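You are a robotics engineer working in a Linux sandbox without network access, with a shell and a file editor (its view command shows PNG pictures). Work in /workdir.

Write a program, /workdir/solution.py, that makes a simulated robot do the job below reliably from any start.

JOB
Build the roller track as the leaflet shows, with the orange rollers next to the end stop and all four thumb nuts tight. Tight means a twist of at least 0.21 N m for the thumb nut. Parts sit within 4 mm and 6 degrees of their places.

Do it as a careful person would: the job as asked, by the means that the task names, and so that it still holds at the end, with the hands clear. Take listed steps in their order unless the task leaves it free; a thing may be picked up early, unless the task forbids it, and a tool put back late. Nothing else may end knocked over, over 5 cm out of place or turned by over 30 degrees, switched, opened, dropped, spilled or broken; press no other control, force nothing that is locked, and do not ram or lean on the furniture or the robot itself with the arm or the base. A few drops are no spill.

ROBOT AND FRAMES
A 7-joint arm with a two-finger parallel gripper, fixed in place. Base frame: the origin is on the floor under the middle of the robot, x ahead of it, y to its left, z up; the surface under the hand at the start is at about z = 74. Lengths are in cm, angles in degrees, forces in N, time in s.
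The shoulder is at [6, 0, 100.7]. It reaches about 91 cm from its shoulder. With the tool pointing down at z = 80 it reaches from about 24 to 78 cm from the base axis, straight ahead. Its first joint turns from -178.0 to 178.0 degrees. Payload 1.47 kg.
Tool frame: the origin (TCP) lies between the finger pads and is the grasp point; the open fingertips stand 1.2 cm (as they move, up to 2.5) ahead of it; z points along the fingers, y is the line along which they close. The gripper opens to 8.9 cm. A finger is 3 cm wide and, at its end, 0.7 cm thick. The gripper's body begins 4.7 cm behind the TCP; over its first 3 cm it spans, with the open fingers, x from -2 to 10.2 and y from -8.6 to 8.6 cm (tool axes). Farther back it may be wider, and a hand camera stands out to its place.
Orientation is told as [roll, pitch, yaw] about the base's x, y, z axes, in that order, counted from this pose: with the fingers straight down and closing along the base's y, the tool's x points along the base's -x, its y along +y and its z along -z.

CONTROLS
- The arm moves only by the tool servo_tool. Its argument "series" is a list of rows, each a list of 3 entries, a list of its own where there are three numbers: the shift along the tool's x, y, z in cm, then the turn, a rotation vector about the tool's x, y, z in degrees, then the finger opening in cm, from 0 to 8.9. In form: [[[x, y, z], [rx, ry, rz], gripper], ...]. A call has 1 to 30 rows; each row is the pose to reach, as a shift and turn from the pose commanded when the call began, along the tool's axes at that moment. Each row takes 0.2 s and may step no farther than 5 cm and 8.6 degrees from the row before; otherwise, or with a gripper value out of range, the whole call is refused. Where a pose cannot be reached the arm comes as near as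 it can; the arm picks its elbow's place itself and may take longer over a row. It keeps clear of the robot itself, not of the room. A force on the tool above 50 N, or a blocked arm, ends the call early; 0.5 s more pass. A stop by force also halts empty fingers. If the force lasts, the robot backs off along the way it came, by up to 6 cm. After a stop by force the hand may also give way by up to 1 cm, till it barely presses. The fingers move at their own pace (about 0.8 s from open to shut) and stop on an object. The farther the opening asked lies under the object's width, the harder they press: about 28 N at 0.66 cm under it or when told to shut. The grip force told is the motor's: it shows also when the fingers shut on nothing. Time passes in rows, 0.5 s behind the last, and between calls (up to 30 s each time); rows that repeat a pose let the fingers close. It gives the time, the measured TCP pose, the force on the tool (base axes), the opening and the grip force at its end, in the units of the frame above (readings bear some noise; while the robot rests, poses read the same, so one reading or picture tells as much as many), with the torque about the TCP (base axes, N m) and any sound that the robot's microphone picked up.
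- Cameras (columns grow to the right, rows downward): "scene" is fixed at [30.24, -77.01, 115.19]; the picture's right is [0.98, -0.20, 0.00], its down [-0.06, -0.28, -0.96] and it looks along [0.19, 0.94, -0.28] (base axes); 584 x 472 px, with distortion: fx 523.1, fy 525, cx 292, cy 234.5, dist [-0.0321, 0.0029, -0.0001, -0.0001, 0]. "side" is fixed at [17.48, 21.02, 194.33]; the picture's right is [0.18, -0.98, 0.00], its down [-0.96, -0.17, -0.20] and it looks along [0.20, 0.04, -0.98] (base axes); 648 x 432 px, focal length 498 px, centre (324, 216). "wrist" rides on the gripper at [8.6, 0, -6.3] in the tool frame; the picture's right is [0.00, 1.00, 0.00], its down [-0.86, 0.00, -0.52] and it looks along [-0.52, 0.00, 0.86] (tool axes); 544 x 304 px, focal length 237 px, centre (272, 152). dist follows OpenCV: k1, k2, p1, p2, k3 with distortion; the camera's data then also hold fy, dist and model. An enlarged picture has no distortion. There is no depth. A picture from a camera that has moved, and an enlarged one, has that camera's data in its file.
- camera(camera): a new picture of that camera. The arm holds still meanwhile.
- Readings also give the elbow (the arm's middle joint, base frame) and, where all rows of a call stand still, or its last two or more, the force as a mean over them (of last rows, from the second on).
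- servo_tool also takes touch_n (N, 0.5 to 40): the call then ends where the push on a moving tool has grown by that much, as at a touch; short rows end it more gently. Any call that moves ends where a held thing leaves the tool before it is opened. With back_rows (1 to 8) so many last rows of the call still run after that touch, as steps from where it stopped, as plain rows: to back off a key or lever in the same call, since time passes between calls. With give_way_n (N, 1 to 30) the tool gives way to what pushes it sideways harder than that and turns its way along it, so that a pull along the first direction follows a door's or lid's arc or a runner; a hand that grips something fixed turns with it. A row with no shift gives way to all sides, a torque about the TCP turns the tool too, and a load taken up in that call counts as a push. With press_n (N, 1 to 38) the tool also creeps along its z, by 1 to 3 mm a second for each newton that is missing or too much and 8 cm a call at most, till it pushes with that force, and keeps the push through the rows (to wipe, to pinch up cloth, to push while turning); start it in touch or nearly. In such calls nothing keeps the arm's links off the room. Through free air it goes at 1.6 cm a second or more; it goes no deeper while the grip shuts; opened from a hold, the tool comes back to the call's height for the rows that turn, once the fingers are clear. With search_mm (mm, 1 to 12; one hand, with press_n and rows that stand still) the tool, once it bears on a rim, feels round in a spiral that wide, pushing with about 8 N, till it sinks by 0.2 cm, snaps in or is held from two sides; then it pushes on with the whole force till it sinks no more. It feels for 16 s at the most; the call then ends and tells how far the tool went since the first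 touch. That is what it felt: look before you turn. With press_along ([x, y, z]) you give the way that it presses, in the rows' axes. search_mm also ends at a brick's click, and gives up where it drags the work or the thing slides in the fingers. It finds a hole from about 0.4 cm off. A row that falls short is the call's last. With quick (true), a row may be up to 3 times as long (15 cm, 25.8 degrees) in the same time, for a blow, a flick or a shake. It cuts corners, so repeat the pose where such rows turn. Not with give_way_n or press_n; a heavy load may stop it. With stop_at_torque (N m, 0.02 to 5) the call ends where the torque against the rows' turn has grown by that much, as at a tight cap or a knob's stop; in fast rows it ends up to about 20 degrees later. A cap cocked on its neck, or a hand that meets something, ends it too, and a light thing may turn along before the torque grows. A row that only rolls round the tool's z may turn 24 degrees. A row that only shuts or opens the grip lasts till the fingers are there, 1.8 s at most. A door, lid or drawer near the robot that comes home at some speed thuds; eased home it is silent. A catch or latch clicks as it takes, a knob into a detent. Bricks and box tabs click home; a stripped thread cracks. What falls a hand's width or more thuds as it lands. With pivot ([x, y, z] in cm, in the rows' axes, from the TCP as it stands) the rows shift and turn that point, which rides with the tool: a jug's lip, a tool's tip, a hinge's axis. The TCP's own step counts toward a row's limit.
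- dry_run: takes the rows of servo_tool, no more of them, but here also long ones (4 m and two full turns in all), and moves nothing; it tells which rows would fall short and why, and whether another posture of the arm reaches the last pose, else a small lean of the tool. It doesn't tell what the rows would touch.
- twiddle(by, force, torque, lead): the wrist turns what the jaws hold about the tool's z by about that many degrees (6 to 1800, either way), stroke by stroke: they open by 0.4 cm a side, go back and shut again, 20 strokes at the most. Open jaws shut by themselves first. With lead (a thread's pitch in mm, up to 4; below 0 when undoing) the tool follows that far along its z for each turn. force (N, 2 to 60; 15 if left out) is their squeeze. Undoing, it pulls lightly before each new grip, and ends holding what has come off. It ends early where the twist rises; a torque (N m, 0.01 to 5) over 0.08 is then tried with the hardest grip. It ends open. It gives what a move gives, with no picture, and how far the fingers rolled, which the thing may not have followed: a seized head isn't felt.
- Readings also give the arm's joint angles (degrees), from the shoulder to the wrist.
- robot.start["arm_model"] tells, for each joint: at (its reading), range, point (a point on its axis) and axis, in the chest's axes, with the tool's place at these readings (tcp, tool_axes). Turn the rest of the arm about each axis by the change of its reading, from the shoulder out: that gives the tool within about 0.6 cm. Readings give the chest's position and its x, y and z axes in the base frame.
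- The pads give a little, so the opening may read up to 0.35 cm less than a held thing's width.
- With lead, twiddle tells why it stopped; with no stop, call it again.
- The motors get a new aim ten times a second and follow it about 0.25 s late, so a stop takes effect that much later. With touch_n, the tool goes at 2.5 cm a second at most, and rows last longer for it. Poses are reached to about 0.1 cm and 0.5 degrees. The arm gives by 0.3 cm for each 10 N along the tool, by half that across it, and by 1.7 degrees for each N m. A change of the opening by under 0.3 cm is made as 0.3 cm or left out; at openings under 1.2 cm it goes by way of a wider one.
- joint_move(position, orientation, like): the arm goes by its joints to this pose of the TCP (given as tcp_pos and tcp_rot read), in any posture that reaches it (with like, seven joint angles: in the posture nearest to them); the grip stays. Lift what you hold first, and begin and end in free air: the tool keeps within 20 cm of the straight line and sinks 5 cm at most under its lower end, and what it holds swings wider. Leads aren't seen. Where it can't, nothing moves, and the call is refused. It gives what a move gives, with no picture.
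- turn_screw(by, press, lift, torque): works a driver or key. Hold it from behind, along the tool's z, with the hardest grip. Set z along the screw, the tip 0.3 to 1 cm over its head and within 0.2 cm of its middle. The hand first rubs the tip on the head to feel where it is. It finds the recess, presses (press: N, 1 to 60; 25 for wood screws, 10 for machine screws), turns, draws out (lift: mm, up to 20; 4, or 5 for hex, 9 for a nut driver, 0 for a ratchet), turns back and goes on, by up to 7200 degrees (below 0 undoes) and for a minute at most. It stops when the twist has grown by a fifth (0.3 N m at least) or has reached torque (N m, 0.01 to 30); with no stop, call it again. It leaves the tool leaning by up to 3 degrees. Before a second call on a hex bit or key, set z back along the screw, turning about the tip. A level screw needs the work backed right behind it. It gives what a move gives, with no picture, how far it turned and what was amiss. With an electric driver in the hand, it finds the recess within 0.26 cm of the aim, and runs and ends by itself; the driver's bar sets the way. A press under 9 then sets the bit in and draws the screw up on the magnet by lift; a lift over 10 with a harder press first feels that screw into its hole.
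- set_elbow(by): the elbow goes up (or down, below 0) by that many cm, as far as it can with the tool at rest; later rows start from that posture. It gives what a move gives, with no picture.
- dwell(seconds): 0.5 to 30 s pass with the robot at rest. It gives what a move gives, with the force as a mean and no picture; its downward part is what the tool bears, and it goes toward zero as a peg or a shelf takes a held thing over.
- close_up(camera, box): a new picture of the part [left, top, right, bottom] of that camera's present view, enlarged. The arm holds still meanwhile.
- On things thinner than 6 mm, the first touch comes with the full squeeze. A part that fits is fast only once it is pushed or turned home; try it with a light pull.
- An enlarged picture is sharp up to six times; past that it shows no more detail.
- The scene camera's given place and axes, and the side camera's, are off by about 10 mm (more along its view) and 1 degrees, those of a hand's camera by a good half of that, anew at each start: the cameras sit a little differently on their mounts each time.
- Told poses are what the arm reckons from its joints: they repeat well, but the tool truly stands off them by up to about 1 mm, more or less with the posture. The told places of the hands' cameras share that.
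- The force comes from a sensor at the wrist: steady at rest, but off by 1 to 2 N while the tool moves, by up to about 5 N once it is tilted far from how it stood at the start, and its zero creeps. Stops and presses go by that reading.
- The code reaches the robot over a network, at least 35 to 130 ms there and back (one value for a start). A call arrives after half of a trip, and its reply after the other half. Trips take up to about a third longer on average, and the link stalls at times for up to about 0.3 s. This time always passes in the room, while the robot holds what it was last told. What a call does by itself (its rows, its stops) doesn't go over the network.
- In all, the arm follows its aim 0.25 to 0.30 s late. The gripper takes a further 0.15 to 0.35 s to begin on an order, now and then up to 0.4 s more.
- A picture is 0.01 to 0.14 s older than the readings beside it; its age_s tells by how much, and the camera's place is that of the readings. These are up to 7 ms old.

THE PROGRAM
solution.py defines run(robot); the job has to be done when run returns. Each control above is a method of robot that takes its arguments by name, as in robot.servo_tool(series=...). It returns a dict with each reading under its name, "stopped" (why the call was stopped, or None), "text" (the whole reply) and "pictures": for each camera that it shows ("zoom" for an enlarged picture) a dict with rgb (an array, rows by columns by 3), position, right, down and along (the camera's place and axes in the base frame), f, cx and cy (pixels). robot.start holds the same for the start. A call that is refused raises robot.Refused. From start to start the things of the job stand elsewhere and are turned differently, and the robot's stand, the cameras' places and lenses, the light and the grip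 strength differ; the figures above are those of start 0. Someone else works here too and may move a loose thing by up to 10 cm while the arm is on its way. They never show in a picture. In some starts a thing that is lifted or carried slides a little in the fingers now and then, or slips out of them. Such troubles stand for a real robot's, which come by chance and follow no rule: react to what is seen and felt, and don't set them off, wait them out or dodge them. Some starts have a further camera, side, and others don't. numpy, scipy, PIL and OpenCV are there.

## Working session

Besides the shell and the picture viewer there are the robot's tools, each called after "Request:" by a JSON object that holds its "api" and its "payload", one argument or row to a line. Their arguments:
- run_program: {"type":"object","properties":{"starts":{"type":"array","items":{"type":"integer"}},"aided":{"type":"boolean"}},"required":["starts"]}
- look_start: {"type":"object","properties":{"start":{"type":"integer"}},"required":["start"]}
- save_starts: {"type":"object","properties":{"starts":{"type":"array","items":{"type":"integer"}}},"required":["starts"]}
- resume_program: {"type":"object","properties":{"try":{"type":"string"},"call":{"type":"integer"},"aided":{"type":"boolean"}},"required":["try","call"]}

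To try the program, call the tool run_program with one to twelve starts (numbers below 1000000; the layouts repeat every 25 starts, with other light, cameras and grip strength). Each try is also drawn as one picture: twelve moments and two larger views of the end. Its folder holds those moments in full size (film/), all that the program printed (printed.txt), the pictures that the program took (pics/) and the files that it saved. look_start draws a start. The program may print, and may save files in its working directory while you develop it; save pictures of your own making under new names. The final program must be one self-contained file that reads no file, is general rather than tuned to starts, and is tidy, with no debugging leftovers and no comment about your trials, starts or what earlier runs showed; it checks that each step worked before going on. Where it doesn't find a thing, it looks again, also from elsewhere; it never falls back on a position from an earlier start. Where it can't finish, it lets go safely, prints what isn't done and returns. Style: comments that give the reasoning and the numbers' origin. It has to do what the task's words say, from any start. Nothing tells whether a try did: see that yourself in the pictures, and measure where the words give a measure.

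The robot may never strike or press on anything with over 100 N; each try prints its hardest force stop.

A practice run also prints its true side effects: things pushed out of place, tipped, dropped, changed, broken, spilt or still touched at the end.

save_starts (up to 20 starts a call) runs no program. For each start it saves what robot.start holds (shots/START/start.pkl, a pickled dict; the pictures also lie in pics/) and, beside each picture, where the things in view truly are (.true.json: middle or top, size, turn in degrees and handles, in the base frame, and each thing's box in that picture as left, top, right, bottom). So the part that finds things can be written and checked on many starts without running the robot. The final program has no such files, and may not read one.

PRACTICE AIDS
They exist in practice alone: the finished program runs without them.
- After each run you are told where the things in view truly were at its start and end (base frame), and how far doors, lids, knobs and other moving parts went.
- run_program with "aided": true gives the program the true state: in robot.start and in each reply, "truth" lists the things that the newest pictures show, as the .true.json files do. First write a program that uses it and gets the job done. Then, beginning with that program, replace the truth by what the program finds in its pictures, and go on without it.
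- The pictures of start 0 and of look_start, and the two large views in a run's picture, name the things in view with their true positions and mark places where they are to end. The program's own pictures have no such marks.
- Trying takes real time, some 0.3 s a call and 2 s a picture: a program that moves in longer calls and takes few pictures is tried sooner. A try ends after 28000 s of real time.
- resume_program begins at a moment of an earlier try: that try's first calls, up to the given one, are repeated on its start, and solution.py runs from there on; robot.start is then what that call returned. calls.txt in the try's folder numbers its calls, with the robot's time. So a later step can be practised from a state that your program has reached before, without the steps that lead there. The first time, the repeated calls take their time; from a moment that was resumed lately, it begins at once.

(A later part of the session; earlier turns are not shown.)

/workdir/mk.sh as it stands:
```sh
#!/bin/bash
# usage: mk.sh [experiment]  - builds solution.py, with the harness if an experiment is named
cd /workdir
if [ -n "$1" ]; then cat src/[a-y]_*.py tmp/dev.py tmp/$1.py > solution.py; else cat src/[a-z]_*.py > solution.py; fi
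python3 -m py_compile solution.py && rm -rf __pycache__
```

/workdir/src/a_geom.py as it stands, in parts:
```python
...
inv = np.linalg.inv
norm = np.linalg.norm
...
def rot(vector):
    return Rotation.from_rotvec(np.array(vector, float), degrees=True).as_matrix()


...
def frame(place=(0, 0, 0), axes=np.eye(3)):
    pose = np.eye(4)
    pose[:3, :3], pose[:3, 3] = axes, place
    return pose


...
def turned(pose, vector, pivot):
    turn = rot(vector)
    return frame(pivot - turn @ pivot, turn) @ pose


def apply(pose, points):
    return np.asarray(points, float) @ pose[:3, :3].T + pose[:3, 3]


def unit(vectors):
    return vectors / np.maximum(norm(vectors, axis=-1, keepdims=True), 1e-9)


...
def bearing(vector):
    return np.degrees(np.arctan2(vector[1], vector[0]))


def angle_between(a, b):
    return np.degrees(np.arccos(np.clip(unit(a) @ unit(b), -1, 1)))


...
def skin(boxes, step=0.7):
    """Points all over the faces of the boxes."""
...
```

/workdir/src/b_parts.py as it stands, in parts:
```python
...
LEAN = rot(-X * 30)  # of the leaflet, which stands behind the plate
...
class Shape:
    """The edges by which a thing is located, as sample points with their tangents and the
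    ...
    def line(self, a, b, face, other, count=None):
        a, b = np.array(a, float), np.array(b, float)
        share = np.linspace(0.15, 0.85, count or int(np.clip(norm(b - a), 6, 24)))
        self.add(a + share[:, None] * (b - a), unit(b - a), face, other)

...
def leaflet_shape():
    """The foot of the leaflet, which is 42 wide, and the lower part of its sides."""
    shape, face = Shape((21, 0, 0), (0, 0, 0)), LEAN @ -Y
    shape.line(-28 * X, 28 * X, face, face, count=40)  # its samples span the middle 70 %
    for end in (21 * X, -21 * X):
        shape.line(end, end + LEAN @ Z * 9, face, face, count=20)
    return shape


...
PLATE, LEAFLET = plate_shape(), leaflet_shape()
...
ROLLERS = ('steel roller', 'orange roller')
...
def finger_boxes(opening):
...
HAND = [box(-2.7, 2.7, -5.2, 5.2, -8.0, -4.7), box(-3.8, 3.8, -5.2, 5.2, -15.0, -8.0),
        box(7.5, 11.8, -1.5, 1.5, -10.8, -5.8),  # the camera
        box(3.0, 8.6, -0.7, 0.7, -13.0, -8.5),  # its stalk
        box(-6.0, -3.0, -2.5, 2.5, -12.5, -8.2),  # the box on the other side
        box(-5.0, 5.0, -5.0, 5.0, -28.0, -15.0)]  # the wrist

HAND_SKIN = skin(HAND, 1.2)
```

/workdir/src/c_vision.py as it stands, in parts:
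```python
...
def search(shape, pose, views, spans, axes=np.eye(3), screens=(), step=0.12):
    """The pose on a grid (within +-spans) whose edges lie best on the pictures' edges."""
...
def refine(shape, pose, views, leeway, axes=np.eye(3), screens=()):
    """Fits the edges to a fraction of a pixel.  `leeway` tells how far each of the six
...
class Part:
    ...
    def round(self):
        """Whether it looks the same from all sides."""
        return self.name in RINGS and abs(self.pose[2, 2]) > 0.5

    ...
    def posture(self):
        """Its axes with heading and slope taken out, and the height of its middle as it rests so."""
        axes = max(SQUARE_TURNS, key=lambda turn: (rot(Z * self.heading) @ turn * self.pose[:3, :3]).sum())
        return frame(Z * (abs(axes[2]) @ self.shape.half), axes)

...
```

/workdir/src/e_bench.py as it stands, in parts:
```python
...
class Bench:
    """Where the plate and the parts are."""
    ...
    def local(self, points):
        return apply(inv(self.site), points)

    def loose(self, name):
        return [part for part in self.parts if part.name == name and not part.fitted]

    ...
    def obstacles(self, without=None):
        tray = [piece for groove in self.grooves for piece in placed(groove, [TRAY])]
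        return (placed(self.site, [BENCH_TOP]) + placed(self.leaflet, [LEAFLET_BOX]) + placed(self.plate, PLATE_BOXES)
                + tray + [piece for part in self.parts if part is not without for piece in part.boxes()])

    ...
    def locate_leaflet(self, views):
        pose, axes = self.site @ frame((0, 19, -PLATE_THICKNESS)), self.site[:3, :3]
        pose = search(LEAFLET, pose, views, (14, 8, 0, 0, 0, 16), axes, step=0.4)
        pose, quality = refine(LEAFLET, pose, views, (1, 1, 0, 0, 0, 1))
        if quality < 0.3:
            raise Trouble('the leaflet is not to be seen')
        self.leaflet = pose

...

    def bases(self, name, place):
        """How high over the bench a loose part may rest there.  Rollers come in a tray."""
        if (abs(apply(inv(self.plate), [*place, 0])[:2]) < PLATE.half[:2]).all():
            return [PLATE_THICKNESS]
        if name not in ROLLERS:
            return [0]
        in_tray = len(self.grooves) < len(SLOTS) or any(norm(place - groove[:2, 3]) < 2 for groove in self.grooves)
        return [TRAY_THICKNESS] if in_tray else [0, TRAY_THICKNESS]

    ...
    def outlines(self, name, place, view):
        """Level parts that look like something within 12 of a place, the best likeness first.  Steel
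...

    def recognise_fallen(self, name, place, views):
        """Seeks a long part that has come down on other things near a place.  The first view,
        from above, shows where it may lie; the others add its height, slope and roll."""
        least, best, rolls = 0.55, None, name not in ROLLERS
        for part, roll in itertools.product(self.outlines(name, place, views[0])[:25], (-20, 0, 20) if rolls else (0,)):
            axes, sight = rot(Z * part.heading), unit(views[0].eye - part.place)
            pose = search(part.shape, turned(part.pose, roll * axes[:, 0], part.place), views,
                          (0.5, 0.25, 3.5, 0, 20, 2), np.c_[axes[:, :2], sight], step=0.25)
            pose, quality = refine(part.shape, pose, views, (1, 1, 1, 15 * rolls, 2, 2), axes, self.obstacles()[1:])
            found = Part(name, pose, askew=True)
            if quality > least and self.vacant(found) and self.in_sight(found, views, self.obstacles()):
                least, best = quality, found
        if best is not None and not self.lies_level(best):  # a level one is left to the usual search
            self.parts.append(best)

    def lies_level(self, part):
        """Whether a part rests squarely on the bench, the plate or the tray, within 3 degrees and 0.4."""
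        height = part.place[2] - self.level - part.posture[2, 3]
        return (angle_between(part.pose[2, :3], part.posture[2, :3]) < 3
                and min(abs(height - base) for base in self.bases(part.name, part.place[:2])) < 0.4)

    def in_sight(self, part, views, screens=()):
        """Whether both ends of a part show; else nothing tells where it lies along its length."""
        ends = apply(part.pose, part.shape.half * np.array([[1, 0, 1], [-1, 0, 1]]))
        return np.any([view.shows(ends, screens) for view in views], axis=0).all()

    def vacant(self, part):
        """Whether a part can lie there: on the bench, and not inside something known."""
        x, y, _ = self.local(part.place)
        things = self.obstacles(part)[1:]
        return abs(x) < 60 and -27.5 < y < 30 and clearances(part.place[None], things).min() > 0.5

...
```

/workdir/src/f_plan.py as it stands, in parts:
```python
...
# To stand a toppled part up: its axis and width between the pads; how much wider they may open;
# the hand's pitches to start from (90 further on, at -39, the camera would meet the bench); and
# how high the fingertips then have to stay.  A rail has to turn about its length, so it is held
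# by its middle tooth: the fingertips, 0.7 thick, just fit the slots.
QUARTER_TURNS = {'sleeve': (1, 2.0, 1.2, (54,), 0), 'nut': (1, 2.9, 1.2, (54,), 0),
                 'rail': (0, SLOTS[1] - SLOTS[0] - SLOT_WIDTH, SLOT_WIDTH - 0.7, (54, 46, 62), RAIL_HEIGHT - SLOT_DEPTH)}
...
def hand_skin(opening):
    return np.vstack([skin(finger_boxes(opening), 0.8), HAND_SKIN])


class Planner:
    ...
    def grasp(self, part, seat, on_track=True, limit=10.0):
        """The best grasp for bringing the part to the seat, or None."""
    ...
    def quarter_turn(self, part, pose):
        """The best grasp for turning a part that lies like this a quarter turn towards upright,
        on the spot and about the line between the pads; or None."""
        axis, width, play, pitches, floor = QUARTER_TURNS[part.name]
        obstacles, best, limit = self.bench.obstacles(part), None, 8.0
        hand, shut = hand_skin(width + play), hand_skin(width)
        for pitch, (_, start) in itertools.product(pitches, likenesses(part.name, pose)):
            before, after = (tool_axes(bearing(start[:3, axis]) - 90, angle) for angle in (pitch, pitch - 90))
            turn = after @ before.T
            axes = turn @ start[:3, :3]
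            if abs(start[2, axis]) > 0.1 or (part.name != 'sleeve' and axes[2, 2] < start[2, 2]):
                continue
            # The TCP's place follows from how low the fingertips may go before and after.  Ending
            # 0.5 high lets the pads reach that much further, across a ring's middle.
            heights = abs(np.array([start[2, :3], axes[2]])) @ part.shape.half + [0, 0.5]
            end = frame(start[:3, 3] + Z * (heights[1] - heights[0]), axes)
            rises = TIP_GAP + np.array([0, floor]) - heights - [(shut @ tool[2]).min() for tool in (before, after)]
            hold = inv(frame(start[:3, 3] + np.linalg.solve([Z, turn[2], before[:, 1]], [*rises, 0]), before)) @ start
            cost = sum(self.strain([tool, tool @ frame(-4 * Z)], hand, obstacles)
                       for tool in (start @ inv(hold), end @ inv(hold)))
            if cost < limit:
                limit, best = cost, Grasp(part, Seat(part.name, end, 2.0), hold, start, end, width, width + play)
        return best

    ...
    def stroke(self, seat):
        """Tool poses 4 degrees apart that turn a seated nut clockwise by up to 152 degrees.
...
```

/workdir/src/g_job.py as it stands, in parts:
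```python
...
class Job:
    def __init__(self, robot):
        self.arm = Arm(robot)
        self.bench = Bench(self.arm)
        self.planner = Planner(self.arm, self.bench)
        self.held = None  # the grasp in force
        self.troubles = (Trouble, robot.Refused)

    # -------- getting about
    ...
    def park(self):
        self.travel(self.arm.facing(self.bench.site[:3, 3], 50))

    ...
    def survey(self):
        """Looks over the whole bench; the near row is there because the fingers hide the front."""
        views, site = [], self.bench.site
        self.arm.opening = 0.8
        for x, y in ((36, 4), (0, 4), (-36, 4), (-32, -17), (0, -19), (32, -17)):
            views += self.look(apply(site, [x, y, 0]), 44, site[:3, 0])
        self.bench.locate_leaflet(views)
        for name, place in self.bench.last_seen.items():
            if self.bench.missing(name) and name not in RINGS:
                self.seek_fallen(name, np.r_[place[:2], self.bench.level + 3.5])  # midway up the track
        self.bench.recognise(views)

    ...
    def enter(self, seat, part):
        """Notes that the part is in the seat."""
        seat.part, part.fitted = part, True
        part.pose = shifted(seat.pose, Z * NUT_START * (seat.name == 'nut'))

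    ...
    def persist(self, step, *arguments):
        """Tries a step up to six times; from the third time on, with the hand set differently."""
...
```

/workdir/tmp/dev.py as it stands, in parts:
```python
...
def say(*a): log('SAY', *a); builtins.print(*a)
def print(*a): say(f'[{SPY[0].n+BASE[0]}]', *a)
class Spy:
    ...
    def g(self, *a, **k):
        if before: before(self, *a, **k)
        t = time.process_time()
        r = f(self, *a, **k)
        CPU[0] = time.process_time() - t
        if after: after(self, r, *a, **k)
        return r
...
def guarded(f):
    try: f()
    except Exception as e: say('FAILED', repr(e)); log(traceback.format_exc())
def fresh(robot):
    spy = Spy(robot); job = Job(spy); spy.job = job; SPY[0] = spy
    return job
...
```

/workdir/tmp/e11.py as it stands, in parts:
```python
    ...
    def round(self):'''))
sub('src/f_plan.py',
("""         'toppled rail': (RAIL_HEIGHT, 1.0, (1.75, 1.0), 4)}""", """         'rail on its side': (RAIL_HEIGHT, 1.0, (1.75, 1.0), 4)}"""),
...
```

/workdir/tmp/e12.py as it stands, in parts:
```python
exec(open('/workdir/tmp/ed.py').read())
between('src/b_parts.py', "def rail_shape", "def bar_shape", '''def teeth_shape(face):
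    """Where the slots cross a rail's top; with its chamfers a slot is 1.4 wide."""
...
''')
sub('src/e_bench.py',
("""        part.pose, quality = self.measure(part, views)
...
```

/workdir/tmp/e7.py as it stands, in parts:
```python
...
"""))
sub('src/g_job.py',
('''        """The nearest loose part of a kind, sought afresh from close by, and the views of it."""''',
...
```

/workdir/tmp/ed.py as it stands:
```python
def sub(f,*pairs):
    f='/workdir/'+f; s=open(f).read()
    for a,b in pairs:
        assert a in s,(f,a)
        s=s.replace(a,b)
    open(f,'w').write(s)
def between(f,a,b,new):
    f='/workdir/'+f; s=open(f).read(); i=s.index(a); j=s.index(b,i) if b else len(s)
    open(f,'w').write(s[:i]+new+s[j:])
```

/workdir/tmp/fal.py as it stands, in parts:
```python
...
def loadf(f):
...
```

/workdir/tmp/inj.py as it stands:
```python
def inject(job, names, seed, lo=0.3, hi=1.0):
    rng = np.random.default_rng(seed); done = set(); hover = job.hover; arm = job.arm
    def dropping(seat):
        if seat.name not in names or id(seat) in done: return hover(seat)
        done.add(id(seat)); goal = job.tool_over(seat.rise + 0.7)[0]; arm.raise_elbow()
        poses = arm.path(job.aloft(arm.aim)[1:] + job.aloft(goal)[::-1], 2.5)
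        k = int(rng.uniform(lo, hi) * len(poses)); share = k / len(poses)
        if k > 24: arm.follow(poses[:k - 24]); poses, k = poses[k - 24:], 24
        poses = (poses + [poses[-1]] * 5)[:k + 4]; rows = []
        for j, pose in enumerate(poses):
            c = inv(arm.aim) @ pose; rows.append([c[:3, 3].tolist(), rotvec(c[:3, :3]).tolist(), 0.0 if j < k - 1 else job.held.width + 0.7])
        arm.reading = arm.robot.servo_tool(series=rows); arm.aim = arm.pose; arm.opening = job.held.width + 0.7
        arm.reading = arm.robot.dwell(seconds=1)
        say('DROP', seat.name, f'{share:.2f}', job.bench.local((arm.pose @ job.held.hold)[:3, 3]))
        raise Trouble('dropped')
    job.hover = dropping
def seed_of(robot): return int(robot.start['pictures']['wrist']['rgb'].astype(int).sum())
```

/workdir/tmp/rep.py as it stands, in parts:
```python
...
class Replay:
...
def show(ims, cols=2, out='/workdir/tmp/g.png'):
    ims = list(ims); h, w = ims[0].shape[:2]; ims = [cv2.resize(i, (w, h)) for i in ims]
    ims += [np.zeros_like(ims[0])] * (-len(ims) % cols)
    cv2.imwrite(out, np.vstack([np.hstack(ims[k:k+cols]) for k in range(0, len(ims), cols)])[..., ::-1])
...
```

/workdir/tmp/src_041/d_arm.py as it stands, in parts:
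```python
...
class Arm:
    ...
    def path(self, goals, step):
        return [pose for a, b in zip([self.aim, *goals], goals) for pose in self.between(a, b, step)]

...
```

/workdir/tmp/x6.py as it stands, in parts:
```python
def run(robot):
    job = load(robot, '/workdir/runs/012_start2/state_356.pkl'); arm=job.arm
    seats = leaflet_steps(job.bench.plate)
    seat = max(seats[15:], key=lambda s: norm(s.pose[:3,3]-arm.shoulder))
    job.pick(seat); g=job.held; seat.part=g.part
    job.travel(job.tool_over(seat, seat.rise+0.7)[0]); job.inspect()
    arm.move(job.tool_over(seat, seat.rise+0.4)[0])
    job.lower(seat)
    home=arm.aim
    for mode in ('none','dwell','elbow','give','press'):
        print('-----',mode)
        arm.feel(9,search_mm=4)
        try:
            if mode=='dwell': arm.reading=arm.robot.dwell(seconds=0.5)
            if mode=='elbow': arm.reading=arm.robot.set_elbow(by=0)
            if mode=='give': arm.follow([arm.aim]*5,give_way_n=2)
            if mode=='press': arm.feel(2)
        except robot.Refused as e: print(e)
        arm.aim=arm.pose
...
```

```bash
cd /workdir && cp -r src tmp/src_044 && cat tmp/ed.py && cat > tmp/e70.py <<'E'
exec(open('/workdir/tmp/ed.py').read())
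sub('src/b_parts.py',
("HAND_SKIN = skin(HAND, 1.2)", "HAND_SKIN = skin(HAND, 0.8)  # so close that no stud passes between its points"),
("""  # the wrist

HAND_SKIN""", """  # the wrist
HAND_SKIN"""),
('''    """The foot of the leaflet, which is 42 wide, and the lower part of its sides."""
    shape, face = Shape((21, 0, 0), (0, 0, 0)), LEAN @ -Y
    shape.line(-28 * X, 28 * X, face, face, count=40)  # its samples span the middle 70 %
    for end in (21 * X, -21 * X):
''','''    """The leaflet's lower edge, 42 long and on a foot 0.3 thick, and the lower part of its sides."""
    shape, face, foot = Shape((21, 0, 0), (0, 0, 0)), LEAN @ -Y, 0.3 * Z
    shape.line(foot - 28 * X, foot + 28 * X, face, face, count=40)  # its samples span the middle 70 %
    for end in (foot + 21 * X, foot - 21 * X):
'''))
sub('src/e_bench.py',
("""        pose, quality = refine(LEAFLET, pose, views, (1, 1, 0, 0, 0, 1))
        if quality < 0.3:
""","""        pose = search(LEAFLET, pose, views, (0.6, 0.6, 0, 0, 0, 1), axes, step=0.15)
        pose, quality = refine(LEAFLET, pose, views, (1, 1, 0, 0, 0, 1))
        if quality < 0.35:  # chance edges give up to 0.25
"""))
sub('src/f_plan.py',
("hand, shut = hand_skin(width + play), hand_skin(width)", "hand, fingers = hand_skin(width + play), skin(finger_boxes(width), 99)"),
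("[(shut @ tool[2]).min() for tool", "[(fingers @ tool[2]).min() for tool"),
("""# the hand's pitches to start from (90 further on, at -39, the camera would meet the bench); and
# how high the fingertips then have to stay.  A rail has to turn about its length, so it is held
# by its middle tooth: the fingertips, 0.7 thick, just fit the slots.
""","""# the hand's pitches to start from (90 further on, the camera has to clear the bench); and how
# high the fingertips then have to stay.  A rail has to turn about its length, so it is held by
# its middle tooth: the fingertips, 0.7 thick, just fit the slots.
"""))
sub('src/g_job.py',
("""        self.held = None  # the grasp in force
""","""        self.held = None  # the grasp in force
        self.outlooks = itertools.cycle((0, 5, -5))  # each new survey looks from a little further along
"""),
("""        views, site = [], self.bench.site
        self.arm.opening = 0.8
""","""        views, site = [], self.bench.site @ frame(next(self.outlooks) * X)
        self.arm.opening = 0.8
"""))
E
python3 tmp/e70.py && cat > tmp/t63.py <<'E'
exec(open('/workdir/tmp/rep.py').read())
import time
from multiprocessing import Pool
runs={}
for d in sorted(glob.glob('/workdir/runs/03[78]_start*')): runs[int(d.split('start')[1])%25]=os.path.basename(d)
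def one(run):
    global HAND_SKIN
    r=Replay(run); out=[]; seen=set(); T=[0,0]
    for nm,n in r.states:
        job=r.job(n); b=job.bench
        seat=next((s for s in b.seats if s.part is None),None)
        if seat is None or id(seat) in seen or not b.loose(seat.name): continue
        p=min(b.loose(seat.name),key=lambda p:norm(p.place-job.arm.shoulder)); res=[]
        for k,step in enumerate((1.2,0.8)):
            HAND_SKIN=skin(HAND,step); t=time.time(); g=job.planner.grasp(p,seat); T[k]+=time.time()-t
            res.append(None if g is None else np.r_[(g.start@inv(g.hold)).ravel(),(g.end@inv(g.hold)).ravel()])
        if (res[0] is None)!=(res[1] is None): out.append((seat.name,'LOST'))
        elif res[0] is None: out.append((seat.name,'none'))
        elif abs(res[0]-res[1]).max()>0.01: out.append((seat.name,'diff'))
        if seat.name=='nut':
            job.enter(seat,p); L=[]
            for step in (1.2,0.8):
                HAND_SKIN=skin(HAND,step); L.append(len(job.planner.stroke(seat)))
            if L[0]!=L[1]: out.append(('stroke',L))
    return run,out,np.round(T)
with Pool(6) as P:
    for x in P.imap(one,[runs[k] for k in sorted(runs)]): print(*x,flush=True)
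E
nproc; OMP_NUM_THREADS=1 python3 tmp/t63.py
```

```text
def sub(f,*pairs):
    f='/workdir/'+f; s=open(f).read()
    for a,b in pairs:
        assert a in s,(f,a)
        s=s.replace(a,b)
    open(f,'w').write(s)
def between(f,a,b,new):
    f='/workdir/'+f; s=open(f).read(); i=s.index(a); j=s.index(b,i) if b else len(s)
    open(f,'w').write(s[:i]+new+s[j:])
2
038_start75 [] [38. 42.]
038_start76 [('steel roller', 'none'), ('nut', 'diff')] [132. 142.]
038_start52 [] [112. 118.]
038_start53 [] [135. 144.]
038_start54 [] [60. 62.]
038_start55 [] [105. 112.]
038_start56 [] [45. 47.]
037_start57 [('sleeve', 'diff'), ('nut', 'diff')] [44. 49.]
038_start58 [('steel roller', 'none')] [76. 74.]
038_start59 [] [49. 51.]
037_start60 [] [36. 37.]
038_start61 [('steel roller', 'none')] [73. 56.]
```

```bash
cd /workdir && ./mk.sh x4
```

```text
(no output)
```

Request:
{"api": "run_program", "payload": {
  "starts": [100,101],
  "aided": true
}}

```text
start 100: the program ran to its end; ended at 524 s after 254 calls; force stops 0; side effects: none; picture: runs/045_start100/film.png
truly, at the start (base frame, cm): slotted side rail middle [22.8, 70.9, 75.8], turned 40.0 degrees; guide bar middle [25.1, 54.0, 74.8], turned 46.0 degrees; slotted side rail middle [26.9, 48.7, 75.8], turned 47.0 degrees; guide bar middle [22.5, 60.8, 74.8], turned 44.0 degrees; steel roller middle [69.9, -10.3, 76.2], turned 0.0 degrees; steel roller middle [74.0, -0.3, 76.2], turned 0.0 degrees; steel roller middle [76.1, 4.6, 76.2], turned 0.0 degrees; steel roller middle [80.2, 14.6, 76.2], turned 0.0 degrees; brake roller middle [71.9, -5.3, 76.2], turned 0.0 degrees; brake roller middle [78.1, 9.6, 76.2], turned 0.0 degrees; spacer sleeve middle [20.8, 28.8, 75.5], turned -58.0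 degrees; spacer sleeve middle [37.2, 15.3, 75.5], turned -129.0 degrees; spacer sleeve middle [34.8, 25.6, 75.5], turned 39.0 degrees; spacer sleeve middle [54.3, 6.1, 75.5], turned -62.0 degrees; end stop middle [47.7, 7.7, 77.1], turned -44.0 degrees; thumb nut middle [20.0, 34.0, 74.8], turned 136.0 degrees
truly, at the end (base frame, cm): slotted side rail middle [45.3, 25.4, 76.6], turned -45.0 degrees; guide bar middle [25.1, 54.0, 74.8], turned 46.0 degrees; slotted side rail middle [57.4, 37.5, 76.6], turned -45.0 degrees; guide bar middle [22.5, 60.8, 74.8], turned 44.0 degrees; steel roller middle [69.9, -10.3, 76.2], turned 0.0 degrees; steel roller middle [74.0, -0.3, 76.2], turned 0.0 degrees; steel roller middle [76.1, 4.6, 76.2], turned 0.0 degrees; steel roller middle [80.2, 14.6, 76.2], turned 0.0 degrees; brake roller middle [71.9, -5.3, 76.2], turned 0.0 degrees; brake roller middle [78.1, 9.6, 76.2], turned 0.0 degrees; spacer sleeve middle [20.8, 28.8, 75.5], turned -58.0 degrees; spacer sleeve middle [37.2, 15.3, 75.5], turned -129.0 degrees; spacer sleeve middle [34.8, 25.6, 75.5], turned 39.0 degrees; spacer sleeve middle [54.3, 6.1, 75.5], turned -62.0 degrees; end stop middle [47.7, 7.7, 77.1], turned -44.0 degrees; thumb nut middle [20.0, 34.0, 74.8], turned 136.0 degrees
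[86] ['heard: thud']
DROP rail 0.73 [ 0.02  6.23 12.32]
[87] Trouble: dropped
FALLEN none cpu76 [(array([-2.44,  0.32,  1.82]), -35.0, 0)]
[175] ['heard: thud']
DROP rail 0.16 [-45.63   1.52  12.38]
[176] Trouble: dropped
FALLEN none cpu121 [(array([-47.69,   7.14,   1.02]), 39.0, 0)]
ALL IN

start 101: the program ran to its end; ended at 535 s after 258 calls; force stops 0; side effects: none; picture: runs/045_start101/film.png
truly, at the start (base frame, cm): slotted side rail middle [62.5, 18.5, 75.8], turned 0.0 degrees; guide bar middle [60.8, 31.6, 74.8], turned 0.0 degrees; slotted side rail middle [59.9, 23.7, 75.8], turned 6.0 degrees; guide bar middle [60.3, 36.6, 74.8], turned 1.0 degrees; steel roller middle [54.6, -42.2, 76.2], turned 0.0 degrees; steel roller middle [65.4, -42.1, 76.2], turned 0.0 degrees; steel roller middle [70.8, -42.0, 76.2], turned 0.0 degrees; steel roller middle [81.6, -41.9, 76.2], turned 0.0 degrees; brake roller middle [60.0, -42.1, 76.2], turned 0.0 degrees; brake roller middle [76.2, -42.0, 76.2], turned 0.0 degrees; spacer sleeve middle [51.7, -5.8, 75.5], turned -60.0 degrees; spacer sleeve middle [54.1, 10.8, 75.5], turned 81.0 degrees; spacer sleeve middle [48.5, -16.9, 75.5], turned -112.0 degrees; spacer sleeve middle [52.0, -27.8, 75.5], turned -49.0 degrees; end stop middle [49.8, -11.7, 77.1], turned -97.0 degrees; thumb nut middle [46.5, 11.3, 74.8], turned -57.0 degrees
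truly, at the end (base frame, cm): slotted side rail middle [77.0, -4.1, 76.6], turned -90.0 degrees; guide bar middle [60.8, 31.6, 74.8], turned 0.0 degrees; slotted side rail middle [60.0, -4.0, 76.6], turned 90.0 degrees; guide bar middle [60.3, 36.6, 74.8], turned 1.0 degrees; steel roller middle [54.6, -42.2, 76.2], turned 0.0 degrees; steel roller middle [65.4, -42.1, 76.2], turned 0.0 degrees; steel roller middle [70.8, -42.0, 76.2], turned 0.0 degrees; steel roller middle [81.6, -41.9, 76.2], turned 0.0 degrees; brake roller middle [60.0, -42.1, 76.2], turned 0.0 degrees; brake roller middle [76.2, -42.0, 76.2], turned 0.0 degrees; spacer sleeve middle [51.7, -5.8, 75.5], turned -60.0 degrees; spacer sleeve middle [54.1, 10.8, 75.5], turned 81.0 degrees; spacer sleeve middle [48.4, -16.7, 75.5], turned -112.0 degrees; spacer sleeve middle [52.0, -27.8, 75.5], turned -49.0 degrees; end stop middle [49.8, -11.7, 77.1], turned -97.0 degrees; thumb nut middle [46.5, 11.3, 74.8], turned -57.0 degrees
DROP rail 0.37 [-13.82  -3.36  12.45]
[78] Trouble: dropped
FALLEN none cpu161 [(array([-27.22,  -3.53,   0.24]), -8.0, 90)]
DROP rail 0.33 [ 19.28 -17.19  12.53]
[192] Trouble: dropped
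FALLEN rail [ 26.18 -20.06   2.67] [  -9.43   -1.1  -179.2 ] TRUE[ 0.06 -0.03  0.06] yaw90.0 tilt6 cpu101
ALL IN
```

```bash
cd /workdir && (cat tmp/inj.py; cat <<'E'

def run(robot):
    job = fresh(robot); inject(job, ROLLERS, seed_of(robot), 0.2)
    def go():
        job.persist(job.bench.locate_plate); job.persist(job.survey)
        for seat in job.bench.seats[:8]: job.persist(job.complete, seat)
        say('ALL IN')
    guarded(go); job.park()
E
) > tmp/x6.py && ./mk.sh x6
```

```text
(no output)
```

Request:
{"api": "run_program", "payload": {
  "starts": [83,85],
  "aided": true
}}

```text
start 83: the program ran to its end; ended at 1184 s after 567 calls; force stops 0; side effects: none; picture: runs/046_start83/film.png
truly, at the start (base frame, cm): slotted side rail middle [58.9, 24.7, 75.8], turned 178.0 degrees; guide bar middle [64.2, 35.4, 74.8], turned 1.0 degrees; slotted side rail middle [68.5, 29.6, 75.8], turned 2.0 degrees; guide bar middle [57.9, 40.7, 74.8], turned 1.0 degrees; steel roller middle [53.2, -33.7, 76.2], turned 180.0 degrees; steel roller middle [63.8, -35.7, 76.2], turned 180.0 degrees; steel roller middle [69.1, -36.7, 76.2], turned 180.0 degrees; steel roller middle [79.7, -38.7, 76.2], turned 180.0 degrees; brake roller middle [58.5, -34.7, 76.2], turned 180.0 degrees; brake roller middle [74.4, -37.7, 76.2], turned 180.0 degrees; spacer sleeve middle [47.3, 46.3, 75.5], turned 41.0 degrees; spacer sleeve middle [49.6, -2.7, 75.5], turned 48.0 degrees; spacer sleeve middle [45.2, -11.2, 75.5], turned 55.0 degrees; spacer sleeve middle [55.3, -20.1, 75.5], turned -76.0 degrees; end stop middle [41.1, -26.4, 77.1], turned 147.0 degrees; thumb nut middle [39.8, 19.1, 74.8], turned -79.0 degrees
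truly, at the end (base frame, cm): slotted side rail middle [72.0, 1.0, 76.6], turned -90.0 degrees; guide bar middle [64.2, 35.4, 74.8], turned 1.0 degrees; slotted side rail middle [54.9, 1.0, 76.6], turned 90.0 degrees; guide bar middle [57.9, 40.7, 74.8], turned 1.0 degrees; steel roller middle [63.6, 12.5, 77.5], turned -90.0 degrees; steel roller middle [63.5, 3.3, 77.5], turned -90.0 degrees; steel roller middle [63.6, 7.9, 77.5], turned -90.0 degrees; steel roller middle [63.5, -4.2, 76.2], turned 51.0 degrees; brake roller middle [58.5, -34.7, 76.2], turned -105.0 degrees; brake roller middle [74.4, -37.7, 76.2], turned -107.0 degrees; spacer sleeve middle [47.3, 46.3, 75.5], turned 41.0 degrees; spacer sleeve middle [49.6, -2.7, 75.5], turned 48.0 degrees; spacer sleeve middle [45.2, -11.2, 75.5], turned 55.0 degrees; spacer sleeve middle [67.6, -18.2, 75.5], turned -42.0 degrees; end stop middle [41.0, -26.4, 77.1], turned 148.0 degrees; thumb nut middle [39.8, 19.1, 74.8], turned -79.0 degrees
DROP steel roller 0.72 [-11.44   0.    11.93]
[119] Trouble: dropped
FALLEN steel roller [-4.53 -0.39  2.57] [ -10.34   -5.39 -123.31] TRUE[-0.    0.13 -0.07] yaw-120.0 tilt100 cpu67
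DROP steel roller 0.79 [-6.89  0.07  9.61]
[195] Trouble: dropped
FALLEN none cpu65 [(array([-3.06,  0.01,  4.  ]), -100.0, 90)]
[286] ['heard: thud']
DROP steel roller 0.33 [19.59 -6.02 11.93]
[287] Trouble: dropped
FALLEN steel roller [-2.14 -0.16  4.09] [  0.24   0.06 -99.28] TRUE[ 0.07  0.12 -0.09] yaw-100.0 tilt90 cpu68
DROP steel roller 0.70 [ 4.12 -1.3  11.99]
[363] Trouble: dropped
FALLEN none cpu53 [(array([5.14, 0.03, 1.4 ]), 51.0, 90)]
[405] Trouble: the steel roller is not where it was
FALLEN none cpu69 [(array([5.14, 0.03, 1.4 ]), 51.0, 90)]
[445] Trouble: the steel roller is not where it was
FALLEN none cpu72 [(array([5.14, 0.03, 1.4 ]), 51.0, 90)]
[485] Trouble: the steel roller is not where it was
FALLEN none cpu72 [(array([5.14, 0.03, 1.4 ]), 51.0, 90)]
[527] Trouble: the steel roller is not where it was
FALLEN none cpu52 [(array([5.14, 0.03, 1.4 ]), 51.0, 90)]
[566] Trouble: the steel roller is not where it was
FAILED Trouble('six tries at one step have failed')

start 85: the program ran to its end; ended at 886 s after 441 calls; force stops 0; side effects: none; picture: runs/046_start85/film.png
truly, at the start (base frame, cm): slotted side rail middle [56.8, 26.7, 75.8], turned 1.0 degrees; guide bar middle [52.5, 40.2, 74.8], turned 0.0 degrees; slotted side rail middle [56.9, 33.9, 75.8], turned -7.0 degrees; guide bar middle [49.1, 54.6, 74.8], turned 39.0 degrees; steel roller middle [37.0, -30.4, 76.2], turned 0.0 degrees; steel roller middle [47.8, -29.2, 76.2], turned 0.0 degrees; steel roller middle [53.1, -28.6, 76.2], turned 0.0 degrees; steel roller middle [63.9, -27.4, 76.2], turned 0.0 degrees; brake roller middle [42.4, -29.8, 76.2], turned 0.0 degrees; brake roller middle [58.5, -28.0, 76.2], turned 0.0 degrees; spacer sleeve middle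 [40.6, 9.4, 75.5], turned -91.0 degrees; spacer sleeve middle [34.6, 7.1, 75.5], turned -53.0 degrees; spacer sleeve middle [52.8, -15.5, 75.5], turned 125.0 degrees; spacer sleeve middle [40.6, 4.3, 75.5], turned 139.0 degrees; end stop middle [42.4, -10.2, 77.1], turned -154.0 degrees; thumb nut middle [35.7, 27.5, 74.8], turned 156.0 degrees
truly, at the end (base frame, cm): slotted side rail middle [67.1, 6.0, 76.6], turned 90.0 degrees; guide bar middle [52.5, 40.2, 74.8], turned 0.0 degrees; slotted side rail middle [49.9, 6.0, 76.6], turned 90.0 degrees; guide bar middle [49.1, 54.6, 74.8], turned 39.0 degrees; steel roller middle [58.6, 17.5, 77.5], turned -90.0 degrees; steel roller middle [58.5, 12.9, 77.5], turned -90.0 degrees; steel roller middle [58.4, 8.3, 77.5], turned -90.0 degrees; steel roller middle [58.4, 3.8, 77.5], turned -90.0 degrees; brake roller middle [58.6, -0.9, 77.5], turned -90.0 degrees; brake roller middle [58.6, -5.5, 77.5], turned -90.0 degrees; spacer sleeve middle [40.6, 9.4, 75.5], turned -91.0 degrees; spacer sleeve middle [34.6, 7.1, 75.5], turned -53.0 degrees; spacer sleeve middle [51.5, -15.4, 75.5], turned 131.0 degrees; spacer sleeve middle [40.6, 4.3, 75.5], turned 139.0 degrees; end stop middle [42.4, -10.2, 77.1], turned -154.0 degrees; thumb nut middle [35.7, 27.5, 74.8], turned 156.0 degrees
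DROP steel roller 0.88 [-11.64  -0.16   5.71]
[120] Trouble: dropped
[136] ['heard: thud']
DROP steel roller 0.25 [23.5  -7.78 11.86]
[137] Trouble: dropped
FALLEN none cpu74 [(array([32.94, -9.88,  1.61]), -172.0, 90)]
DROP steel roller 0.92 [-2.26  0.08  5.71]
[212] Trouble: dropped
[227] ['heard: thud']
DROP steel roller 0.52 [11.2   0.62 11.92]
[228] Trouble: dropped
FALLEN steel roller [18.4   2.26  1.19] [  -5.1    -2.59 -132.74] TRUE[ 0.05 -0.04  0.01] yaw-131.0 tilt95 cpu62
DROP orange roller 0.75 [ 6.85 -0.07  9.64]
[302] Trouble: dropped
FALLEN orange roller [10.24 -1.66  3.5 ] [-14.01 -11.07 -99.05] TRUE[-0.03 -0.1  -0.2 ] yaw180.0 tilt106 cpu62
[378] ['heard: thud']
DROP orange roller 0.46 [19.53  0.   11.89]
[379] Trouble: dropped
FALLEN orange roller [26.17 -1.45  1.46] [   7.94    1.22 -161.24] TRUE[ 0.07 -0.07 -0.15] yaw-84.0 tilt84 cpu55
ALL IN
```

```bash
cd /workdir && cat tmp/fal.py; cat tmp/t58.py; ls runs/046_start83/fallen*
```

```text
exec(open('/workdir/tmp/rep.py').read())
def loadf(f):
    name, place, vs, parts, plate, site, leaflet, grooves, level, truth = pickle.load(open(f,'rb'))
    b = Bench(None); b.plate, b.site, b.leaflet, b.grooves, b.level = plate, site, leaflet, grooves, level
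    for p in parts: b.parts.append(Part(p['name'], p['pose'])); b.parts[-1].__dict__.update(p)
    views=[]
    for d in vs: v = View.__new__(View); v.__dict__.update(d); views.append(v)
    T=[t for t in truth if NAMES.get(t['name'])==name and all(norm(np.array(t['centre'])-p.place)>0.7 for p in b.parts)]
    return b,name,place,views,T
exec(open('/workdir/tmp/fal.py').read())
import sys
ll=Bench.lies_level
def lv(s,p): r=ll(s,p); B[0]=p,r; return r
Bench.lies_level=lv; B=[None]
_r=refine; Q=[]
def refine(shape,pose,views,*a,**k):
    r=_r(shape,pose,views,*a,**k)
    if len(views)>1: Q.append(round(r[1],2))
    return r
for f in sys.argv[1:]:
    b,name,place,views,T=loadf(f); t=time.process_time(); B[0]=None; Q.clear()
    b.recognise_fallen(name,place,views); p=B[0] and B[0][0]
    print(f[5:-4],name,[(b.local(t['centre']),t['yaw'],t['tilt']) for t in T],'->',p and (b.local(p.place),round(p.heading),round(angle_between(p.pose[:3,2],Z)),'level' if B[0][1] else 'askew'),sorted(Q)[::-1][:5],f'{time.process_time()-t:.0f}s',flush=True)
runs/046_start83/fallen_163.pkl
runs/046_start83/fallen_235.pkl
runs/046_start83/fallen_330.pkl
runs/046_start83/fallen_405.pkl
runs/046_start83/fallen_445.pkl
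runs/046_start83/fallen_485.pkl
runs/046_start83/fallen_527.pkl
runs/046_start83/fallen_566.pkl
```

```bash
cd /workdir && (OMP_NUM_THREADS=1 python3 tmp/t58.py runs/046_start83/fallen_235.pkl runs/046_start83/fallen_330.pkl & OMP_NUM_THREADS=1 python3 tmp/t58.py runs/046_start83/fallen_405.pkl runs/046_start83/fallen_445.pkl; wait); cat > tmp/t64.py <<'E'
exec(open('/workdir/tmp/fal.py').read())
ims=[]
for n in (235,405):
    b,name,place,views,T=loadf(f'runs/046_start83/fallen_{n}.pkl'); ims+=[v.rgb.astype(np.uint8) for v in views]
show(ims,3)
E
python3 tmp/t64.py
```

```text
046_start83/fallen_405 steel roller [(array([5.14, 0.03, 1.4 ]), 51.0, 90)] -> (array([5.13, 0.05, 1.43]), 142, 0, 'level') [np.float64(0.86), np.float64(0.86), np.float64(0.81), np.float64(0.77), np.float64(0.62)] 64s
046_start83/fallen_235 steel roller [(array([-3.06,  0.01,  4.  ]), -100.0, 90)] -> None [np.float64(0.78), np.float64(0.78), np.float64(0.58), np.float64(0.52), np.float64(0.52)] 67s
046_start83/fallen_445 steel roller [(array([5.14, 0.03, 1.4 ]), 51.0, 90)] -> None [np.float64(0.8), np.float64(0.79), np.float64(0.79), np.float64(0.75), np.float64(0.56)] 58s
046_start83/fallen_330 steel roller [(array([-2.26, -0.09,  4.  ]), -100.0, 90), (array([ 23.28, -14.63,   0.6 ]), -47.0, 90)] -> (array([-2.14, -0.16,  4.09]), 171, 0, 'askew') [np.float64(0.83), np.float64(0.81), np.float64(0.78), np.float64(0.77), np.float64(0.76)] 58s
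```

View /workdir/tmp/g.png

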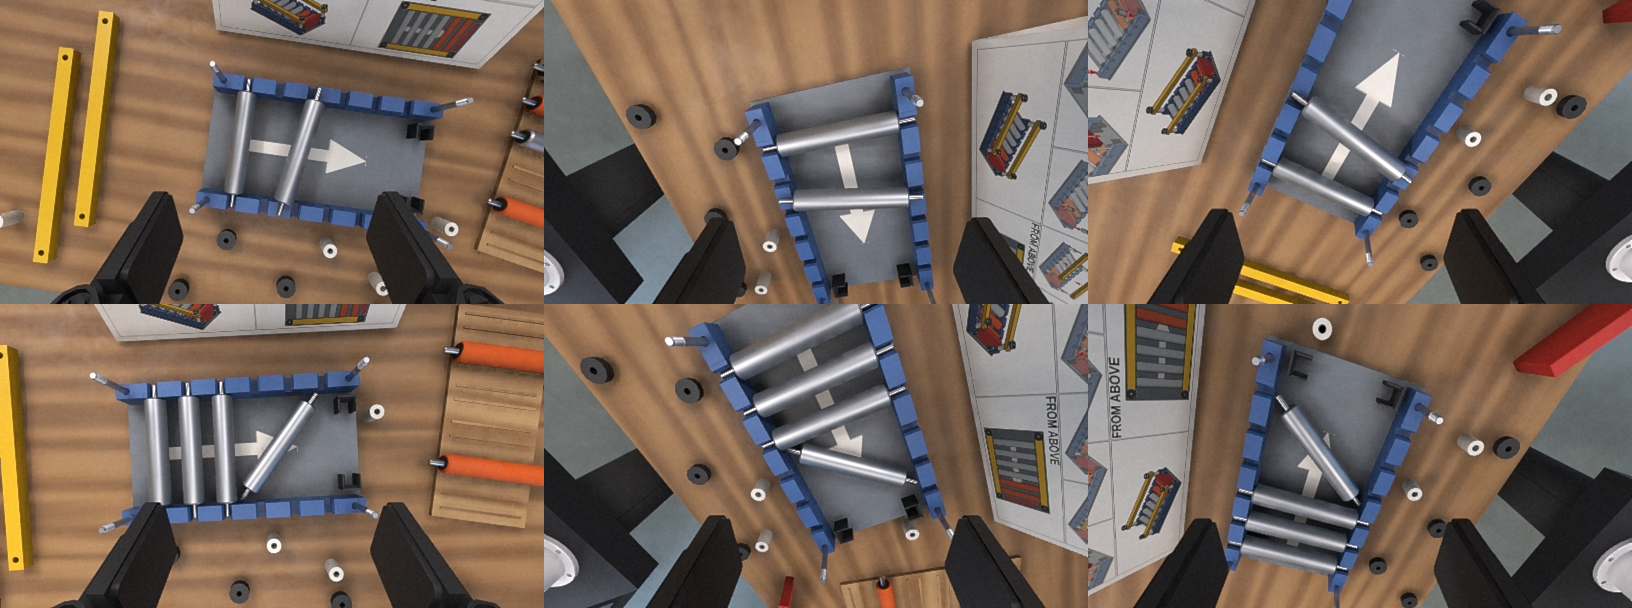

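```bash
cd /workdir && cat > tmp/t65.py <<'E'
exec(open('/workdir/tmp/fal.py').read())
import sys
b,name,place,views,T=loadf(sys.argv[1]); print([(b.local(t['centre']),t['yaw']) for t in T], b.local(place))
for k,part in enumerate(b.outlines(name,place,views[0])[:25]):
    axes, sight = rot(Z * part.heading), unit(views[0].eye - part.place)
    q0=refine(part.shape,part.pose,views[:1],(0.01,0,0,0,0,0))[1]
    pose = search(part.shape, part.pose, views, (0.5, 0.25, 3.5, 0, 20, 2), np.c_[axes[:, :2], sight], step=0.25)
    pose, quality = refine(part.shape, pose, views, (1, 1, 1, 0, 2, 2), axes, b.obstacles()[1:])
    f=Part(name,pose,True)
    print(k,b.local(part.place),round(part.heading-bearing(b.site[:3,0]))%180,round(q0,2),'->',b.local(f.place),round(quality,2),b.vacant(f),b.in_sight(f,views,b.obstacles()))
E
(OMP_NUM_THREADS=1 python3 tmp/t65.py runs/046_start83/fallen_235.pkl > tmp/o1 & OMP_NUM_THREADS=1 python3 tmp/t65.py runs/046_start83/fallen_445.pkl > tmp/o2; wait); cat tmp/o1 tmp/o2
```

```text
[(array([-3.06,  0.01,  4.  ]), -100.0)] [-6.89  0.07  2.7 ]
0 [-11.53   0.08   2.74] 90 0.73 -> [-11.64   0.11   2.83] 0.78 False True
1 [-11.61   0.08   2.74] 90 0.76 -> [-11.64   0.12   2.83] 0.78 False True
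2 [2.71 0.34 2.53] 92 0.6 -> [2.51 0.13 3.59] 0.35 True True
3 [-9.84 -0.36  2.54] 75 0.54 -> [-9.13  0.07  3.54] 0.43 True True
4 [-11.97   0.01   3.28] 93 0.53 -> [-11.66  -0.     2.99] 0.58 False True
5 [-4.85 -8.33  3.26] 172 0.52 -> [-4.78 -8.57  2.23] 0.42 False True
6 [-1.49  0.24  2.6 ] 90 0.53 -> [-1.93  0.1   3.38] 0.5 True True
7 [-4.    0.18  4.52] 73 0.47 -> [-3.79  0.11  4.67] 0.46 True True
8 [-9.36 -8.45  2.65] 7 0.52 -> [-9.59 -7.84  4.18] 0.33 True True
9 [-2.09  0.25  2.48] 86 0.51 -> [-2.59 -0.14  3.9 ] 0.48 True True
10 [0.68 0.27 2.72] 102 0.5 -> [0.21 0.02 3.97] 0.38 True True
11 [-11.56  -0.02   2.65] 85 0.5 -> [-11.19   0.11   3.42] 0.52 False True
12 [-11.56  -0.02   2.65] 85 0.5 -> [-11.19   0.11   3.42] 0.52 False True
13 [6.27 7.52 1.3 ] 158 0.49 -> [6.32 7.23 1.57] 0.31 False True
14 [-3.51  0.07  4.01] 84 0.52 -> [-3.26  0.02  3.98] 0.5 True True
15 [4.88 0.32 2.78] 104 0.47 -> [4.34 0.27 3.37] 0.29 True True
16 [-5.55  0.23  2.91] 80 0.49 -> [-5.13  0.14  3.86] 0.41 True True
17 [-0.45 -8.41  2.45] 176 0.5 -> [-0.55 -8.16  2.11] 0.28 False False
18 [-0.26 -0.3   2.45] 75 0.5 -> [-0.28  0.05  3.8 ] 0.43 True True
19 [-2.51  0.34  3.29] 90 0.48 -> [-2.1   0.16  3.56] 0.47 True True
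20 [ 4.9  -0.31  2.75] 75 0.45 -> [4.2  0.11 4.22] 0.29 True True
21 [-4.13  5.38  2.47] 29 0.49 -> [-4.39  5.    2.95] 0.36 True True
22 [-14.94   0.28   2.66] 90 0.48 -> [-15.63   0.12   0.01] 0.42 False False
23 [-6.85  0.32  2.49] 90 0.47 -> [-6.77  0.29  3.39] 0.44 True True
24 [-4.58 -0.39  2.79] 106 0.46 -> [-4.87  0.16  4.56] 0.41 True True
[(array([5.14, 0.03, 1.4 ]), 51.0)] [ 4.12 -1.3   2.7 ]
0 [-2.4  -0.02  2.98] 90 0.72 -> [-2.44  0.07  2.77] 0.79 False True
1 [-6.94  0.05  2.6 ] 89 0.69 -> [-6.92  0.04  2.83] 0.79 False True
2 [-2.31 -0.03  3.1 ] 87 0.59 -> [-2.44  0.07  2.77] 0.8 False True
3 [-8.79  0.19  3.16] 81 0.58 -> [-8.79  0.18  3.45] 0.43 True True
4 [-2.18  0.01  2.84] 95 0.57 -> [-2.27  0.1   2.95] 0.56 False True
5 [-0.26 -0.01  4.49] 105 0.51 -> [-0.23  0.03  4.36] 0.42 True True
6 [ 8.58 -5.88  2.7 ] 1 0.51 -> [ 9.24 -6.29 -0.07] 0.39 False True
7 [-0.85  0.59  2.37] 106 0.49 -> [-0.21  0.11  4.05] 0.43 True True
8 [6.82 0.2  3.73] 89 0.5 -> [6.79 0.19 3.64] 0.47 True True
9 [14.99 -0.32  2.48] 89 0.49 -> [14.33  0.14  3.73] 0.37 True True
10 [-9.1  -0.16  4.08] 106 0.53 -> [-9.03  0.    3.95] 0.46 True True
11 [ 4.58 -8.6   2.11] 7 0.49 -> [ 5.09 -8.58  1.03] 0.4 False False
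12 [11.63  0.08  2.42] 90 0.49 -> [11.42  0.14  3.45] 0.37 True True
13 [11.63  0.08  2.42] 90 0.49 -> [11.42  0.14  3.45] 0.37 True True
14 [13.55 -0.37  2.86] 107 0.47 -> [13.89  0.41  2.21] 0.29 True False
15 [-4.44  0.09  3.53] 75 0.49 -> [-4.74  0.24  3.35] 0.49 True True
16 [5.   0.29 2.25] 57 0.49 -> [5.1  0.03 1.13] 0.52 True False
17 [ 9.43 -0.34  2.96] 76 0.47 -> [ 9.15 -0.12  3.74] 0.4 True True
18 [-6.22  0.05  3.46] 93 0.47 -> [-6.84  0.1   2.89] 0.75 False True
19 [4.67 8.38 3.19] 10 0.47 -> [4.98 8.69 1.48] 0.42 False False
20 [ -4.08 -10.91   2.34] 152 0.43 -> [ -4.17 -11.02   2.22] 0.33 True True
21 [ 11.59 -11.02   3.54] 17 0.43 -> [ 10.74 -10.84   4.79] 0.22 True True
22 [-4.9   0.19  3.03] 103 0.48 -> [-4.38  0.14  4.13] 0.45 True True
23 [ 4.51 -0.34  2.53] 78 0.48 -> [ 4.48 -0.03  3.96] 0.44 True True
24 [-0.61 -0.3   2.86] 76 0.46 -> [-0.06  0.09  3.84] 0.39 True True
```

```bash
cd /workdir && cat > tmp/e71.py <<'E'
exec(open('/workdir/tmp/ed.py').read())
between('src/e_bench.py','    def recognise_fallen','    def in_sight','''    def recognise_fallen(self, name, place, views):
        """Seeks a long part that has come down on other things near a place.  The first view,
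        from above, shows where it may lie; the others add its height, slope and roll."""
        rolls, fits = name not in ROLLERS, {}

        def fit(pose, spans):
            part = Part(name, pose, askew=True)
            axes, sight = rot(Z * part.heading), unit(views[0].eye - part.place)
            pose = search(part.shape, pose, views, spans, np.c_[axes[:, :2], sight], step=0.25)
            part.pose, quality = refine(part.shape, pose, views, (1, 1, 1, 15 * rolls, 2, 2), axes, self.obstacles()[1:])
            fits[part] = quality * self.vacant(part)

        for part, roll in itertools.product(self.outlines(name, place, views[0])[:25], (-20, 0, 20) if rolls else (0,)):
            fit(turned(part.pose, roll * part.pose[:3, 0], part.place), (0.5, 0.25, 3.5, 0, 20, 2))
        for part in sorted(fits, key=fits.get)[-8:]:  # at the right height, its place and heading show better
            fit(part.pose, (0.75, 0.75, 0.75, 0, 4, 6))
        found = [part for part in fits if fits[part] > 0.55 and self.in_sight(part, views, self.obstacles())]
        if found and not self.plain_to_see(max(found, key=fits.get)):
            self.parts.append(max(found, key=fits.get))

    def plain_to_see(self, part):
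        """Whether the usual search will find a part: it rests squarely (within 3 degrees and 0.4)
        on the bench, the tray or the plate, and is not as grey as what it lies on."""
        height = part.place[2] - self.level - part.posture[2, 3]
        return (angle_between(part.pose[2, :3], part.posture[2, :3]) < 3
                and min(abs(height - base) for base in self.bases(part.name, part.place[:2])) < 0.4
                and not (part.name == 'steel roller' and self.on_plate(part.place[:2])))

''')
sub('src/e_bench.py',('''    def bases(self, name, place):
        """How high over the bench a loose part may rest there.  Rollers come in a tray."""
        if (abs(apply(inv(self.plate), [*place, 0])[:2]) < PLATE.half[:2]).all():
''','''    def on_plate(self, place):
        return (abs(apply(inv(self.plate), [*place, 0])[:2]) < PLATE.half[:2]).all()

    def bases(self, name, place):
        """How high over the bench a loose part may rest there.  Rollers come in a tray."""
        if self.on_plate(place):
'''))
E
python3 tmp/e71.py; cat > tmp/t58.py <<'E'
exec(open('/workdir/tmp/fal.py').read())
import sys
ll=Bench.plain_to_see
def lv(s,p): r=ll(s,p); B[0]=p,r; return r
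Bench.plain_to_see=lv; B=[None]
_r=refine; Q=[]; BB=[None]
def refine(shape,pose,views,*a,**k):
    r=_r(shape,pose,views,*a,**k)
    if len(views)>1 and BB[0].vacant(Part(name,r[0])): Q.append((round(float(r[1]),2),tuple(b.local(r[0][:3,3]).round().astype(int).tolist())))
    return r
for f in sys.argv[1:]:
    b,name,place,views,T=loadf(f); t=time.process_time(); B[0]=None; Q.clear(); BB[0]=b
    b.recognise_fallen(name,place,views); p=B[0] and B[0][0]
    best={}
    for q,c in sorted(Q)[::-1]:
        if all(norm(np.subtract(c,d))>2 for d in best): best[c]=q
    print(f[5:-4],name,[(b.local(t['centre']).tolist() and np.round(b.local(t['centre']),1).tolist(),t['tilt']) for t in T],'->',p and (b.local(p.place),round(angle_between(p.pose[:3,2],Z)),'level' if B[0][1] else 'askew'),list(best.values())[:3],f'{time.process_time()-t:.0f}s',flush=True)
E
ls runs/04[3-6]*/fallen*.pkl | wc -l
A=$(ls runs/046_start83/fallen_{163,235,330,405,445,485,527,566}.pkl); B=$(ls runs/046_start85/fallen*.pkl runs/045*/fallen*.pkl | head -8)
(OMP_NUM_THREADS=1 python3 tmp/t58.py $A > tmp/o1 & OMP_NUM_THREADS=1 python3 tmp/t58.py $B > tmp/o2; wait); cat tmp/o1 tmp/o2
```

```text
55
Still running in the background as job /tmp/bash_jobs.1000/1497de2144bc (pid 10599).
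```

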